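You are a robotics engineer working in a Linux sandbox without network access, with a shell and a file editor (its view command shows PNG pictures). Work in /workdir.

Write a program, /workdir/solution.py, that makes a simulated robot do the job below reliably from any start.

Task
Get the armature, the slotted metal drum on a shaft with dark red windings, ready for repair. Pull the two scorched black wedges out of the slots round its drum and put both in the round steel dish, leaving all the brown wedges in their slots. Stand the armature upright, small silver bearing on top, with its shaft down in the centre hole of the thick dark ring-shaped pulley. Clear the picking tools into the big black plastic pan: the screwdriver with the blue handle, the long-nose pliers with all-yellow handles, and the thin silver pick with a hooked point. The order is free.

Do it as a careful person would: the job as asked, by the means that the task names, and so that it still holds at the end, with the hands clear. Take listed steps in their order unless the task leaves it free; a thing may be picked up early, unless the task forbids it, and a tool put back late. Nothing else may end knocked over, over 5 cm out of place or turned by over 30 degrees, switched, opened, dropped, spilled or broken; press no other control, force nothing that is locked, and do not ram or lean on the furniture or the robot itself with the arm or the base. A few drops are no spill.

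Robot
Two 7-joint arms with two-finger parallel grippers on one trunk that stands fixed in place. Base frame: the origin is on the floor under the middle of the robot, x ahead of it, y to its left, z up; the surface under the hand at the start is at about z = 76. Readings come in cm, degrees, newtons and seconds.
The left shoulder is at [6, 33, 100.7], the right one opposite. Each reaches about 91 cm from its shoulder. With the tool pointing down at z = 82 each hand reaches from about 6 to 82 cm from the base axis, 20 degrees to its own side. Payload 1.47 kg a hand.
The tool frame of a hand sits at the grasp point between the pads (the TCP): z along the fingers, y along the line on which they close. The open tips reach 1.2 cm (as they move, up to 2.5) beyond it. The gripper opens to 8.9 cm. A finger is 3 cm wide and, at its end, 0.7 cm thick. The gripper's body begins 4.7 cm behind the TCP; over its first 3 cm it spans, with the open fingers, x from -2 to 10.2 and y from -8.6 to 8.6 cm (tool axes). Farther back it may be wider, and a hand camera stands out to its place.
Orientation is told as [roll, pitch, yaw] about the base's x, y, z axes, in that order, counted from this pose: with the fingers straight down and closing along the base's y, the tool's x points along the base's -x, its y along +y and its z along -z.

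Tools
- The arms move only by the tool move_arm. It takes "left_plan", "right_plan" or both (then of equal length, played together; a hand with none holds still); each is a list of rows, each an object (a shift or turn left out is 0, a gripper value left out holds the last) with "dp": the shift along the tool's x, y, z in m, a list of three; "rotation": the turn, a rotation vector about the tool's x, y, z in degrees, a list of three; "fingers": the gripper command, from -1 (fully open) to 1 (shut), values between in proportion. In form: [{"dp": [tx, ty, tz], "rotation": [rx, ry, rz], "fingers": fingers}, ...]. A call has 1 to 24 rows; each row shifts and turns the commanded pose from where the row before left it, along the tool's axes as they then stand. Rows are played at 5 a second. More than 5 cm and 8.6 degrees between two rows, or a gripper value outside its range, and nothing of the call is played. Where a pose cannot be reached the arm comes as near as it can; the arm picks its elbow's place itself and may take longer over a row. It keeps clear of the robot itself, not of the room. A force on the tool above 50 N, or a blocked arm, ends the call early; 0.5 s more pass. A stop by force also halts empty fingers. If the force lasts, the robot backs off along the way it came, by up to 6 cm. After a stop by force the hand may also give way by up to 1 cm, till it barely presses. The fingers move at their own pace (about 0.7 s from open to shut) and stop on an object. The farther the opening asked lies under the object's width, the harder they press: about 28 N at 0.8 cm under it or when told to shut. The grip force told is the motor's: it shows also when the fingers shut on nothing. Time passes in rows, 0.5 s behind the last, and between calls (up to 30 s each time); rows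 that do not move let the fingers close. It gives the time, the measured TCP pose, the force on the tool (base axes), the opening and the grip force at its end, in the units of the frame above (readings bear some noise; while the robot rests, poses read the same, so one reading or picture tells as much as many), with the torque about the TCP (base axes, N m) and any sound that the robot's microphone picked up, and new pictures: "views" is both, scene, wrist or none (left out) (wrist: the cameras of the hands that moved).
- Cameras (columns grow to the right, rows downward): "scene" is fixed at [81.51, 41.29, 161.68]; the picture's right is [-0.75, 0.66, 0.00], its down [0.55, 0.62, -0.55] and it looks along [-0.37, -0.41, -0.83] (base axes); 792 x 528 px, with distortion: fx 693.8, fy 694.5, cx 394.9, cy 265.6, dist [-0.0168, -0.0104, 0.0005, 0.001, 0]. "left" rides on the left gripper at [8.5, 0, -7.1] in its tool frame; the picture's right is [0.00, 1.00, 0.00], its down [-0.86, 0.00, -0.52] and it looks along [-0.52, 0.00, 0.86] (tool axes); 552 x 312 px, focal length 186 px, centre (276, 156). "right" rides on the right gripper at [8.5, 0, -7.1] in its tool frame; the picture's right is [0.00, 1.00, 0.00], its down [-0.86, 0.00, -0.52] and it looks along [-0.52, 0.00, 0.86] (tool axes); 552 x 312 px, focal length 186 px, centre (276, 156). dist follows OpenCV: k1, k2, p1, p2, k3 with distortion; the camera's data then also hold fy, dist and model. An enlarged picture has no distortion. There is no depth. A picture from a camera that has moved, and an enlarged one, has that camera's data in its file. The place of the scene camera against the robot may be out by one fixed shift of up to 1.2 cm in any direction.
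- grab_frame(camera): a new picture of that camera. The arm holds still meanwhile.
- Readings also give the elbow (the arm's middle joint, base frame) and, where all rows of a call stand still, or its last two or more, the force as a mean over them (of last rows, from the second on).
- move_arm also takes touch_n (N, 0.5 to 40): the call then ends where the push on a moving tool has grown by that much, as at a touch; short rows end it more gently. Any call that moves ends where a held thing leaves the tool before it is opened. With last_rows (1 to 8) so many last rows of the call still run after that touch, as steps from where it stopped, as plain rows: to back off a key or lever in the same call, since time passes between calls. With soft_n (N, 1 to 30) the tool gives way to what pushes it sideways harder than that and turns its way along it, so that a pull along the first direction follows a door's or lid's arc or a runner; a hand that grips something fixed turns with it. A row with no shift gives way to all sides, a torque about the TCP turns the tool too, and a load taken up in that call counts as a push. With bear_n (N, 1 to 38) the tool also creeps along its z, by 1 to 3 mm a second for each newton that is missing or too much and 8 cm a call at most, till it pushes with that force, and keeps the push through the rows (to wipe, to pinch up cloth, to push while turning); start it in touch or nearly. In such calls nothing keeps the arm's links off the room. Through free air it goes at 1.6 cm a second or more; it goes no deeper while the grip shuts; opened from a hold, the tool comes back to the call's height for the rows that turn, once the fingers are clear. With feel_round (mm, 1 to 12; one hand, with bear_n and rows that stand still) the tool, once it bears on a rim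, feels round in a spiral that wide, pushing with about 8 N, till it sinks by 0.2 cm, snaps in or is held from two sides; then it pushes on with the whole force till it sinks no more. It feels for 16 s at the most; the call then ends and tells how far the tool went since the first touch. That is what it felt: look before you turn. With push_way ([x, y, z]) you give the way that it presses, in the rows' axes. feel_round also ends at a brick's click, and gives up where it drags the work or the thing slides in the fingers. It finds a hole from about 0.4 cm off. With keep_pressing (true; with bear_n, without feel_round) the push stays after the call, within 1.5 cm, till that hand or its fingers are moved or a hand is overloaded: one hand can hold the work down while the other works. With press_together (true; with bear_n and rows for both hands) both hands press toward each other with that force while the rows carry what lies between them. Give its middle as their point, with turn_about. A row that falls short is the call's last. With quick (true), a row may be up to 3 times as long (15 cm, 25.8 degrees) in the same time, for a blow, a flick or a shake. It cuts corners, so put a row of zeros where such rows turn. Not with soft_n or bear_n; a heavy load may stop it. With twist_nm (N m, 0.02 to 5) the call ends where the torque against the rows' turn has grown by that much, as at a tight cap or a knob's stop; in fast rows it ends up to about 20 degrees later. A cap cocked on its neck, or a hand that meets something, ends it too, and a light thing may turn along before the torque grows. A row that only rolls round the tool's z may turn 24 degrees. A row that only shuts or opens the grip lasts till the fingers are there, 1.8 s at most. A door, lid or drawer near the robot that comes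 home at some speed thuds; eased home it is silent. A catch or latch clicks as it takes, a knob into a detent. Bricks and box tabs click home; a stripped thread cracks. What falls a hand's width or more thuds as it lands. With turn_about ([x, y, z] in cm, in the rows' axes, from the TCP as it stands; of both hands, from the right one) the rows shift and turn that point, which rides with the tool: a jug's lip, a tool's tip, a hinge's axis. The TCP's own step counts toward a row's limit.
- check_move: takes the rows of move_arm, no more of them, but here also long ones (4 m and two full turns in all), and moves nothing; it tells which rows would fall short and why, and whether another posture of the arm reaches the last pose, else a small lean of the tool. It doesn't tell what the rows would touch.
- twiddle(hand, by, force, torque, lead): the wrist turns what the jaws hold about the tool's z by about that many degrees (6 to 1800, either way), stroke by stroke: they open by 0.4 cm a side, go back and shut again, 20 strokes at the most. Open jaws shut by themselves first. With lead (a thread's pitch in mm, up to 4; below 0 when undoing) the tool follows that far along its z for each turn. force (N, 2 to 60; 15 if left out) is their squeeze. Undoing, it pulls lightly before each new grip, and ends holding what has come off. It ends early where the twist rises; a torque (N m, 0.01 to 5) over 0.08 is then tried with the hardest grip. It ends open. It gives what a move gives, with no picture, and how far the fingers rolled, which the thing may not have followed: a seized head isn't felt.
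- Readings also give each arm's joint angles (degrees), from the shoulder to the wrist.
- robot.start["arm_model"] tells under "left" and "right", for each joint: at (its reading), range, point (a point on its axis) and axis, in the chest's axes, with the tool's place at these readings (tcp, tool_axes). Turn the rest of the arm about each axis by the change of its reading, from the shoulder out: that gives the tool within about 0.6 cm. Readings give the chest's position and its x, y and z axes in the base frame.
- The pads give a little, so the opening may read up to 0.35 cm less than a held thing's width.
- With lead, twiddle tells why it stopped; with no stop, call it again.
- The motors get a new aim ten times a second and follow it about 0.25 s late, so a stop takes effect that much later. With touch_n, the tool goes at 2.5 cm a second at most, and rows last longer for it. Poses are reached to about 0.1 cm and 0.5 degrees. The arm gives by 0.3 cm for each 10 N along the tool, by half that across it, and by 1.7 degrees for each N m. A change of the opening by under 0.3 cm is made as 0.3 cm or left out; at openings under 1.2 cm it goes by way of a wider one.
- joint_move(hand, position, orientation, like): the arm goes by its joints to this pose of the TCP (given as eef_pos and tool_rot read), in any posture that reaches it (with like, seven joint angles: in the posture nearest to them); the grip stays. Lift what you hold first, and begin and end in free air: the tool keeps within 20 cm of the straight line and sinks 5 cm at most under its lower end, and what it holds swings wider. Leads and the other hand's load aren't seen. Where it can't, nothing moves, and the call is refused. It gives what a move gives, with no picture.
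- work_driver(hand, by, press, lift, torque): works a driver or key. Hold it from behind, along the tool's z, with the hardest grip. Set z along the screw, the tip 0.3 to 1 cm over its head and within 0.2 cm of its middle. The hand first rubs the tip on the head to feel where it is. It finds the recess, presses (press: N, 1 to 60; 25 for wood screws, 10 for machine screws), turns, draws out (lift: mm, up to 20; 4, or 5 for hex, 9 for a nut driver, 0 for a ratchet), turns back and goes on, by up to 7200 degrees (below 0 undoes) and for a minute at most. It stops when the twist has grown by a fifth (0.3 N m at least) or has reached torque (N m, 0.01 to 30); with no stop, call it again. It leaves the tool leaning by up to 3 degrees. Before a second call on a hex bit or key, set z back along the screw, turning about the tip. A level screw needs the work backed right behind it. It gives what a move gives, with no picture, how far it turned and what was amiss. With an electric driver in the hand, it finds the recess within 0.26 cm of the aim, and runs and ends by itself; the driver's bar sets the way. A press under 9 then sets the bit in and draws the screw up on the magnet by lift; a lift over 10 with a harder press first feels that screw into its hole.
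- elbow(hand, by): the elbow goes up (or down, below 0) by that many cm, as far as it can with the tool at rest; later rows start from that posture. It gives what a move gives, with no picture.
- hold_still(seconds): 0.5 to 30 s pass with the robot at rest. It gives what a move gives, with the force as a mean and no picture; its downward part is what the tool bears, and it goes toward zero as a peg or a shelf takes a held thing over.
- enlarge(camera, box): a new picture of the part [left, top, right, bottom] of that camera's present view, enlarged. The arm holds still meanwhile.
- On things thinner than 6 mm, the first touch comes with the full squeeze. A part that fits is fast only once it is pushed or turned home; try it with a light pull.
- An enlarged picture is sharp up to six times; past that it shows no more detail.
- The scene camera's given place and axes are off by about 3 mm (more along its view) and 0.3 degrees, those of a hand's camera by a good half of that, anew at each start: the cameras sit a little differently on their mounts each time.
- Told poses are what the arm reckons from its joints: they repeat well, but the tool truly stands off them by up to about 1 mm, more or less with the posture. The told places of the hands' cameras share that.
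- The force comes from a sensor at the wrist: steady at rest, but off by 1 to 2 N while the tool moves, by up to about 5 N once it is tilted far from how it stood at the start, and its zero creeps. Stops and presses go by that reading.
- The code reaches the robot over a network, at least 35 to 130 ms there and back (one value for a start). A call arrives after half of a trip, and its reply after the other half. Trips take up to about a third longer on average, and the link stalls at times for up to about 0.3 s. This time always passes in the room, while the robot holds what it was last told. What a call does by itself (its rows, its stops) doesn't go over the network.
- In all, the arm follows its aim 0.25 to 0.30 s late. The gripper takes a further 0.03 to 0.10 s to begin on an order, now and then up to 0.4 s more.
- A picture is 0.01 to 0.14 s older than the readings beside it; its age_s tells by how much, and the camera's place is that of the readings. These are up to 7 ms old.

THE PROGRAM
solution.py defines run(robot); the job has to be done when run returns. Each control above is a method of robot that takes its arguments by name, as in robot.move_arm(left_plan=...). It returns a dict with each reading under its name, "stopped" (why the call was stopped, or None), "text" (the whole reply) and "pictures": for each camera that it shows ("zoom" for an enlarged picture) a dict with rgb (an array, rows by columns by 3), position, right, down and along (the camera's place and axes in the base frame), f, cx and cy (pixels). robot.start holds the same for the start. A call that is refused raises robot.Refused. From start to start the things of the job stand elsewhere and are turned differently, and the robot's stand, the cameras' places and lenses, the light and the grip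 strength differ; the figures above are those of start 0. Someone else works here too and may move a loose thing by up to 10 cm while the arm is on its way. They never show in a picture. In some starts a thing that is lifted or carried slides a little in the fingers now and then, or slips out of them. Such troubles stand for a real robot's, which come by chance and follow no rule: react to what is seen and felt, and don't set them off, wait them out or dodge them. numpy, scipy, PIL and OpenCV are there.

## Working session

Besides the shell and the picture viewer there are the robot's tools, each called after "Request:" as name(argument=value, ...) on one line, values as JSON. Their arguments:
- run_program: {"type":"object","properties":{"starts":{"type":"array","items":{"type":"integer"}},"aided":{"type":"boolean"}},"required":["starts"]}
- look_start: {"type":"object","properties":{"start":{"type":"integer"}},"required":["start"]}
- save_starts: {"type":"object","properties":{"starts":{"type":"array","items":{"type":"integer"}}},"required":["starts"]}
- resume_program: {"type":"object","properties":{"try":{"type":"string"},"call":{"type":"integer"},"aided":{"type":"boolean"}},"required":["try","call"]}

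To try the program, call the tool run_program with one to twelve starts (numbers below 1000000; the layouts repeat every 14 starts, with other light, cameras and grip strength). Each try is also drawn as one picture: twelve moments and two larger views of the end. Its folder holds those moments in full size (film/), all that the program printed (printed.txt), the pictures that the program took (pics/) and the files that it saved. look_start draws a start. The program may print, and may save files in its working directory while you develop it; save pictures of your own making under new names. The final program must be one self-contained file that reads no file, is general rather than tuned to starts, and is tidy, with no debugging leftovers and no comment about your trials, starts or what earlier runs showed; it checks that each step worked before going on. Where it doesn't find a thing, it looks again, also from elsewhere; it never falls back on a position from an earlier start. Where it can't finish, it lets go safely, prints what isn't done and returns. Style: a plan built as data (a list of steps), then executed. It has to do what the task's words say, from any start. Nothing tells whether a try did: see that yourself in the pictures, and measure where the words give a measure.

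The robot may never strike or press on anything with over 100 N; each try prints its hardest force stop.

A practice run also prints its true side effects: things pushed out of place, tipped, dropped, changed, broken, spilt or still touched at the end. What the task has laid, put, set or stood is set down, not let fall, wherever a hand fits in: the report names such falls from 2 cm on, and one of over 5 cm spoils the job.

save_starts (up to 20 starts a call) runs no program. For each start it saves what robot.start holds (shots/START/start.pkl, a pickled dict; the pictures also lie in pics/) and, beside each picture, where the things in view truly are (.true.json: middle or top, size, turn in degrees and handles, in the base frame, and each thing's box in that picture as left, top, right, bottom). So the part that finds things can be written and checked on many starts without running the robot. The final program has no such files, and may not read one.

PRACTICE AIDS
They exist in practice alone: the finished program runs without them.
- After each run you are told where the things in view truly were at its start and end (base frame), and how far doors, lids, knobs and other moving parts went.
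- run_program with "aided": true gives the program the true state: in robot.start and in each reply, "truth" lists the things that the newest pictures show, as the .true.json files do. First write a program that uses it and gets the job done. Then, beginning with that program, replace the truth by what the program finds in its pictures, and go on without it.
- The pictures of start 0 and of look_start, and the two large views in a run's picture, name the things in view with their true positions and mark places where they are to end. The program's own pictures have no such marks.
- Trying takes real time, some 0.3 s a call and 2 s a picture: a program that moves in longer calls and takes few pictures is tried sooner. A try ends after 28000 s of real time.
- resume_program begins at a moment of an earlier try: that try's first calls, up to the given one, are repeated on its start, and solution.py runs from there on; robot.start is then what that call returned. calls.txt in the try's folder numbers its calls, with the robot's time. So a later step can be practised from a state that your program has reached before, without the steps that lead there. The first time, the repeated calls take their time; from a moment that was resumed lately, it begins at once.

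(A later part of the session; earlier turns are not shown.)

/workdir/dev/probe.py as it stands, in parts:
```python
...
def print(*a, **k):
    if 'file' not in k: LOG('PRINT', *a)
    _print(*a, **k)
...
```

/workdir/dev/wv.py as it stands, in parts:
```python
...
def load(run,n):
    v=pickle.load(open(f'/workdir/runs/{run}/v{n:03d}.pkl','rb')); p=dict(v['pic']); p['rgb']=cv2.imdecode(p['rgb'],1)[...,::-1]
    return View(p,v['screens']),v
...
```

View /workdir/runs/038_start220/film.png

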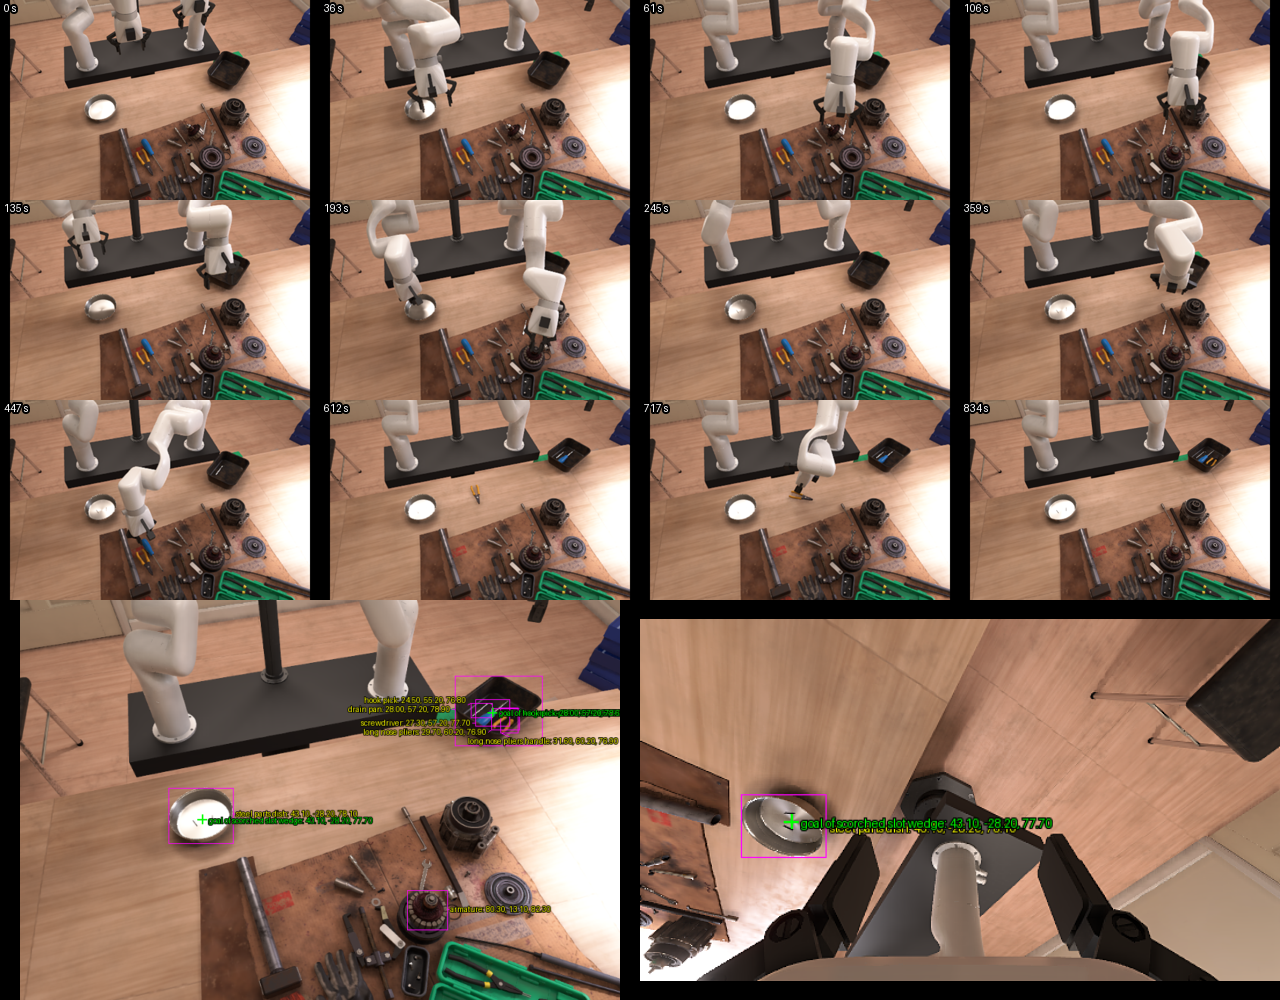

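```bash
cd /workdir; cut -c1-170 runs/038_start220/calls.txt | sed -n '1,5p;185,375p' | awk '{print}' | head -210; ls runs/038_start220/pics | tail -5; ls runs/038_start220/film
```

```text
1 3.5 s joint_move
2 4.4 s move_arm
3 7.8 s joint_move
4 8.7 s move_arm
5 13.1 s joint_move
185 366.8 s enlarge
186 368.0 s grab_frame
187 378.4 s enlarge
188 379.6 s enlarge
189 380.7 s enlarge
190 383.7 s move_arm
191 385.3 s move_arm
192 388.8 s move_arm
193 389.6 s move_arm
194 391.1 s move_arm
195 395.9 s move_arm
196 396.0 s grab_frame
197 401.9 s move_arm
198 403.2 s move_arm
199 404.8 s move_arm
200 406.3 s move_arm
201 410.7 s joint_move
202 411.6 s move_arm
203 413.2 s move_arm
204 413.3 s enlarge
205 414.3 s enlarge
206 424.4 s joint_move
207 426.1 s move_arm
208 426.2 s enlarge
209 430.4 s joint_move
210 431.3 s move_arm
211 435.6 s joint_move
212 436.5 s move_arm
213 442.9 s move_arm
214 443.0 s enlarge
215 445.8 s move_arm
216 447.5 s move_arm
217 451.0 s move_arm
218 451.8 s move_arm
219 453.1 s move_arm
220 458.5 s move_arm
221 460.9 s move_arm
222 461.0 s grab_frame
223 461.7 s grab_frame
224 467.5 s move_arm
225 468.8 s move_arm
226 470.4 s move_arm
227 471.9 s move_arm
228 475.6 s joint_move
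229 476.5 s move_arm
230 477.9 s move_arm
231 478.0 s enlarge
232 479.3 s enlarge
233 479.8 s grab_frame
234 480.2 s enlarge
235 482.9 s joint_move
236 483.7 s move_arm
237 489.9 s move_arm
238 490.0 s enlarge
239 492.7 s move_arm
240 494.3 s move_arm
241 498.1 s move_arm
242 498.9 s move_arm
243 500.1 s move_arm
244 503.4 s move_arm
245 503.5 s grab_frame
246 504.1 s grab_frame
247 509.8 s move_arm
248 511.0 s move_arm
249 512.6 s move_arm
250 514.1 s move_arm
251 516.4 s joint_move
252 517.3 s move_arm
253 518.7 s move_arm
254 518.8 s enlarge
255 520.2 s enlarge
256 542.5 s joint_move
257 544.2 s move_arm
258 544.3 s enlarge
259 552.3 s joint_move
260 553.1 s move_arm
261 553.2 s grab_frame
262 557.7 s joint_move
263 558.6 s move_arm
264 562.3 s joint_move
265 563.1 s move_arm
266 569.3 s move_arm
267 569.4 s enlarge
268 574.9 s move_arm
269 576.6 s move_arm
270 580.0 s move_arm
271 580.9 s move_arm
272 582.1 s move_arm
273 586.8 s move_arm
274 592.3 s move_arm
275 593.5 s move_arm
276 595.2 s move_arm
277 596.6 s move_arm
278 600.5 s joint_move
279 601.3 s move_arm
280 602.8 s move_arm
281 602.9 s enlarge
282 611.6 s joint_move
283 612.5 s move_arm
284 617.8 s joint_move
285 618.7 s move_arm
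286 624.8 s move_arm
287 624.9 s enlarge
288 629.7 s move_arm
289 631.5 s move_arm
290 635.3 s move_arm
291 636.1 s move_arm
292 637.9 s move_arm
293 640.4 s move_arm
294 641.6 s move_arm
295 643.3 s move_arm
296 644.4 s move_arm
297 644.4 s enlarge
298 648.3 s grab_frame
299 651.9 s enlarge
300 664.0 s joint_move
301 664.8 s move_arm
302 666.5 s move_arm
303 672.6 s move_arm
304 672.7 s enlarge
305 678.2 s move_arm
306 680.0 s move_arm
307 683.7 s move_arm
308 684.5 s move_arm
309 686.9 s move_arm
310 689.3 s move_arm
311 690.9 s move_arm
312 692.4 s move_arm
313 695.0 s joint_move
314 696.0 s move_arm
315 697.6 s move_arm
316 697.7 s enlarge
317 704.6 s joint_move
318 705.4 s move_arm
319 711.6 s move_arm
320 711.7 s enlarge
321 717.1 s move_arm
322 718.8 s move_arm
323 722.5 s move_arm
324 723.4 s move_arm
325 724.6 s move_arm
326 725.6 s move_arm
327 726.9 s move_arm
328 728.5 s move_arm
329 729.9 s move_arm
330 732.2 s joint_move
331 733.1 s move_arm
332 734.7 s move_arm
333 734.8 s enlarge
334 739.0 s grab_frame
335 742.6 s enlarge
336 750.0 s joint_move
337 750.8 s move_arm
338 757.0 s move_arm
339 757.1 s enlarge
340 762.6 s move_arm
341 764.2 s move_arm
342 768.0 s move_arm
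343 768.9 s move_arm
344 770.3 s move_arm
345 775.8 s move_arm
346 777.8 s move_arm
347 777.9 s grab_frame
348 783.7 s move_arm
349 785.0 s move_arm
350 786.6 s move_arm
351 788.0 s move_arm
352 790.8 s joint_move
353 791.6 s move_arm
354 793.1 s move_arm
355 793.2 s enlarge
356 797.0 s grab_frame
357 800.3 s enlarge
358 804.5 s enlarge
359 808.6 s enlarge
360 812.7 s enlarge
361 817.5 s joint_move
362 818.4 s move_arm
363 818.5 s enlarge
364 818.6 s enlarge
365 823.0 s joint_move
366 823.9 s move_arm
367 827.0 s joint_move
368 827.8 s move_arm
369 827.9 s enlarge
370 829.4 s enlarge
371 832.2 s joint_move
372 833.9 s move_arm
413_zoom.png
418_zoom.json
418_zoom.png
419_zoom.json
419_zoom.png
00_0s.png
01_36s.png
02_61s.png
03_106s.png
04_135s.png
05_193s.png
06_245s.png
07_359s.png
08_447s.png
09_612s.png
10_717s.png
11_834s.png
```

```bash
cd /workdir; ls runs/038_start220/pics | grep png | tr '\n' ' '; cat > /tmp/sheet.py <<'EOF'
import sys,glob,cv2,numpy as np,json
run=sys.argv[1]; lo,hi=int(sys.argv[2]),int(sys.argv[3])
fs=[f for f in sorted(glob.glob(f'/workdir/runs/{run}/pics/*.png')) if lo<=int(f.split('/')[-1].split('_')[0])<=hi]
tiles=[]
for f in fs:
    im=cv2.imread(f); im=cv2.resize(im,(480,272),interpolation=cv2.INTER_AREA)
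    cv2.putText(im,f.split('/')[-1],(4,16),0,0.55,(0,255,255),2); tiles.append(im)
while len(tiles)%4: tiles.append(np.zeros_like(tiles[0]))
cv2.imwrite('/tmp/a.png',np.vstack([np.hstack(tiles[i:i+4]) for i in range(0,len(tiles),4)]))
EOF
python3 /tmp/sheet.py 038_start220 225 305
```

```text
000_left.png 000_right.png 000_scene.png 009_left.png 013_left.png 017_right.png 024_right.png 027_zoom.png 028_right.png 030_zoom.png 031_zoom.png 035_zoom.png 041_zoom.png 042_zoom.png 045_zoom.png 049_zoom.png 055_zoom.png 066_left.png 067_zoom.png 077_zoom.png 078_zoom.png 079_zoom.png 080_zoom.png 086_zoom.png 087_zoom.png 094_left.png 097_left.png 101_right.png 107_right.png 110_zoom.png 123_zoom.png 124_zoom.png 134_right.png 146_zoom.png 147_zoom.png 154_zoom.png 155_zoom.png 161_zoom.png 162_zoom.png 167_zoom.png 168_zoom.png 182_zoom.png 183_zoom.png 193_right.png 205_zoom.png 206_zoom.png 211_zoom.png 214_zoom.png 221_zoom.png 222_left.png 223_zoom.png 225_zoom.png 226_zoom.png 233_left.png 242_zoom.png 243_zoom.png 247_zoom.png 253_zoom.png 262_left.png 263_scene.png 271_zoom.png 272_zoom.png 273_left.png 274_zoom.png 279_zoom.png 286_left.png 287_scene.png 295_zoom.png 296_zoom.png 300_zoom.png 303_right.png 309_zoom.png 324_zoom.png 331_zoom.png 342_zoom.png 343_left.png 344_zoom.png 349_zoom.png 362_zoom.png 366_zoom.png 380_zoom.png 381_left.png 382_zoom.png 387_zoom.png 395_left.png 403_zoom.png 404_left.png 406_zoom.png 407_zoom.png 408_zoom.png 409_zoom.png 412_zoom.png 413_zoom.png 418_zoom.png 419_zoom.png 
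```

View /tmp/a.png

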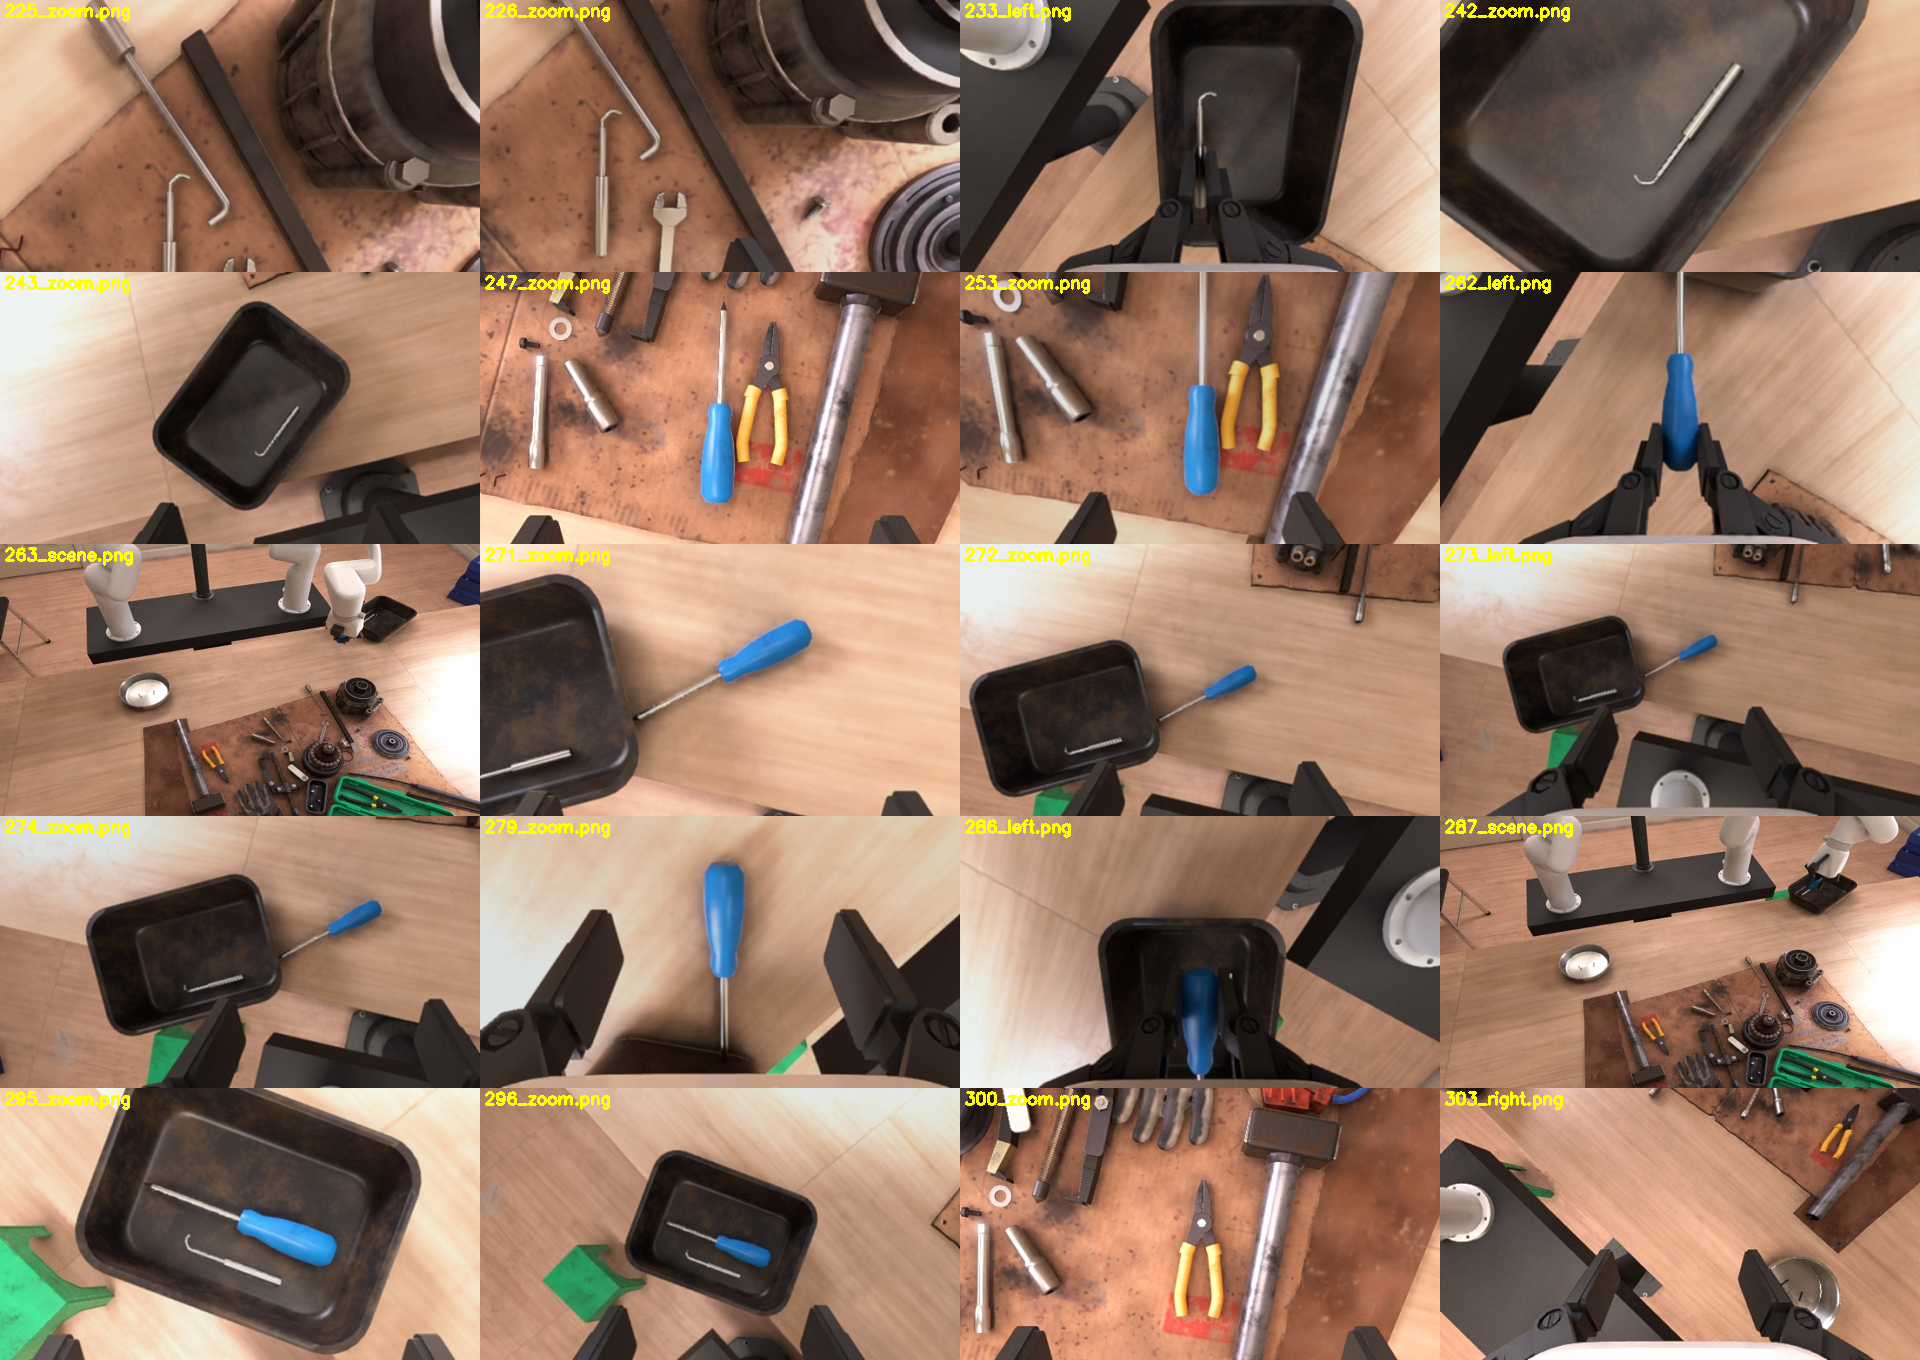

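```bash
cd /workdir; cat runs/038_start220/pics/262_left.json; cat > /tmp/held.py <<'EOF'
import sys,glob,cv2,numpy as np,json
tiles=[]
for d in sorted(glob.glob('/workdir/runs/03[4578]_start2*')):
    for f in sorted(glob.glob(d+'/pics/*_left.png')+glob.glob(d+'/pics/*_right.png')):
        im=cv2.imread(f); c=im[120:200,255:297].astype(int)
        blue=((c[...,0]-c[...,2])>60).mean()
        if blue>0.25:
            t=im[:,176:376].copy(); cv2.putText(t,d[-3:]+' '+f.split('/')[-1][:5],(4,16),0,0.55,(0,255,255),2); tiles.append(t)
while len(tiles)%8: tiles.append(np.zeros_like(tiles[0]))
cv2.imwrite('/tmp/a.png',np.vstack([np.hstack(tiles[i:i+8]) for i in range(0,len(tiles),8)]))
EOF
python3 /tmp/held.py; ls runs | tail -30
```

```text
{"position": [36.15, 39.53, 95.87], "right": [0.7649, 0.6441, 0.0042], "down": [0.626, -0.7451, 0.2303], "along": [0.1514, -0.1736, -0.9731], "f": 185.9, "cx": 276.0, "cy": 156.0, "age_s": 0.03}029_start206
030_start4
030_start9
031_start9
032_start9
033_start9
034_start9
035_start9
036_start125
036_start126
036_start127
036_start128
036_start129
036_start130
037_start207
037_start208
037_start209
037_start210
037_start211
037_start212
037_start213
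038_start214
038_start215
038_start216
038_start217
038_start218
038_start219
038_start220
looseset.pkl
wset.pkl
```

View /tmp/a.png

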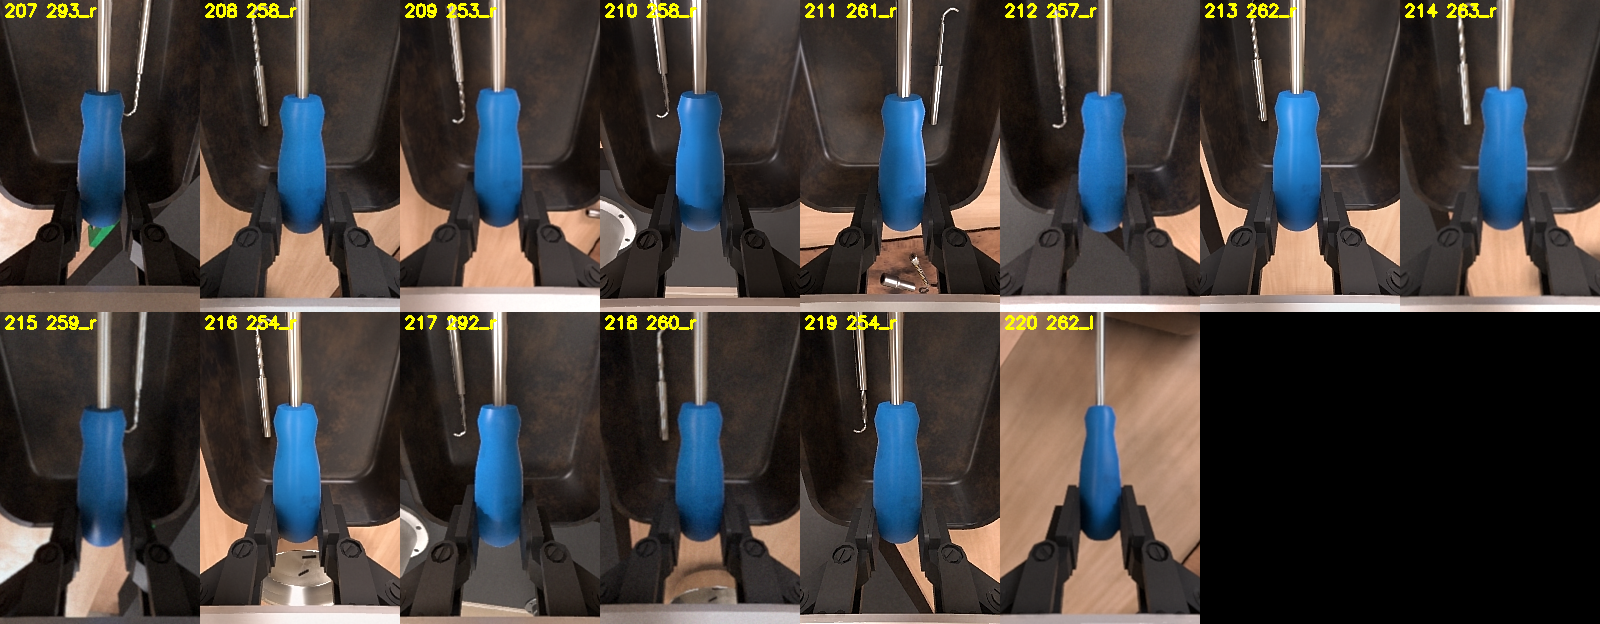

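```bash
cd /workdir; cat > /tmp/droop.py <<'EOF'
import sys,glob,cv2,numpy as np,json
for d in sorted(glob.glob('/workdir/runs/0[23]*_start*')):
    for f in sorted(glob.glob(d+'/pics/*_left.png')+glob.glob(d+'/pics/*_right.png')):
        im=cv2.imread(f).astype(int); c=im[120:200,255:297]
        if ((c[...,0]-c[...,2])>60).mean()>0.25:
            j=json.load(open(f[:-3]+'json'))
            m=((im[...,0]-im[...,2])>50)[:,230:322]
            rows=np.flatnonzero(m.sum(1)>8); top=rows[0]
            w=m[top:top+22].sum(1); k=int(np.argmax(w)); depth=2.0*j['f']/w[k]
            p=np.array(j['position'])+depth*(np.array(j['along'])+(top+k-156)/j['f']*np.array(j['down']))
            print(d[-12:],f.split('/')[-1],'camtilt %.0f'%np.degrees(np.arccos(-j['along'][2])),'top',top,'w',w[k],'collar z %.1f'%p[2])
EOF
python3 /tmp/droop.py | awk '{print}' | tail -60; python3 /tmp/sheet.py 038_start220 305 404
```

```text
/020_start62 384_right.png camtilt 31 top 88 w 44 collar z 85.0
/020_start77 587_right.png camtilt 31 top 89 w 44 collar z 85.1
/020_start85 329_right.png camtilt 31 top 89 w 41 collar z 84.3
024_start100 259_right.png camtilt 31 top 91 w 44 collar z 85.2
024_start101 268_right.png camtilt 31 top 88 w 46 collar z 85.4
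024_start102 258_right.png camtilt 31 top 93 w 45 collar z 85.5
024_start103 318_right.png camtilt 31 top 96 w 45 collar z 85.5
025_start103 259_right.png camtilt 31 top 95 w 45 collar z 85.5
025_start104 267_right.png camtilt 31 top 94 w 48 collar z 86.2
025_start105 376_right.png camtilt 32 top 93 w 42 collar z 84.8
025_start106 287_right.png camtilt 31 top 92 w 43 collar z 85.1
025_start107 265_right.png camtilt 31 top 92 w 44 collar z 85.0
026_start108 267_left.png camtilt 13 top 93 w 35 collar z 85.0
026_start109 242_right.png camtilt 31 top 91 w 44 collar z 85.0
026_start110 262_right.png camtilt 31 top 97 w 44 collar z 85.3
026_start111 259_right.png camtilt 31 top 89 w 45 collar z 85.4
026_start112 203_right.png camtilt 31 top 93 w 43 collar z 85.2
026_start113 256_right.png camtilt 31 top 94 w 42 collar z 84.8
027_start112 257_right.png camtilt 31 top 91 w 44 collar z 85.1
027_start114 259_right.png camtilt 31 top 90 w 44 collar z 85.2
027_start115 262_right.png camtilt 31 top 90 w 44 collar z 85.1
027_start116 261_right.png camtilt 31 top 91 w 46 collar z 85.7
027_start117 257_right.png camtilt 31 top 96 w 43 collar z 85.0
027_start118 260_right.png camtilt 31 top 89 w 45 collar z 85.2
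027_start119 263_right.png camtilt 31 top 89 w 44 collar z 85.2
027_start120 260_right.png camtilt 31 top 88 w 45 collar z 85.5
029_start200 274_right.png camtilt 31 top 92 w 44 collar z 85.2
029_start201 305_right.png camtilt 31 top 99 w 44 collar z 85.2
029_start202 255_right.png camtilt 31 top 90 w 45 collar z 85.3
029_start203 284_right.png camtilt 31 top 94 w 45 collar z 85.5
029_start204 261_right.png camtilt 31 top 93 w 43 collar z 85.1
029_start205 253_right.png camtilt 31 top 89 w 44 collar z 85.1
029_start206 259_left.png camtilt 13 top 88 w 35 collar z 84.8
037_start207 293_right.png camtilt 31 top 93 w 43 collar z 85.1
037_start208 258_right.png camtilt 32 top 95 w 45 collar z 85.3
037_start209 253_right.png camtilt 31 top 88 w 44 collar z 85.1
037_start210 258_right.png camtilt 31 top 92 w 44 collar z 85.1
037_start211 261_right.png camtilt 31 top 94 w 44 collar z 85.5
037_start212 257_right.png camtilt 31 top 92 w 45 collar z 85.4
037_start213 262_right.png camtilt 31 top 90 w 46 collar z 85.7
038_start214 263_right.png camtilt 31 top 87 w 47 collar z 85.7
038_start215 259_right.png camtilt 31 top 98 w 45 collar z 85.5
038_start216 254_right.png camtilt 31 top 92 w 45 collar z 85.5
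038_start217 292_right.png camtilt 31 top 93 w 43 collar z 85.2
038_start218 260_right.png camtilt 31 top 90 w 44 collar z 85.3
038_start219 254_right.png camtilt 31 top 90 w 46 collar z 85.5
038_start220 262_left.png camtilt 13 top 94 w 29 collar z 82.6
```

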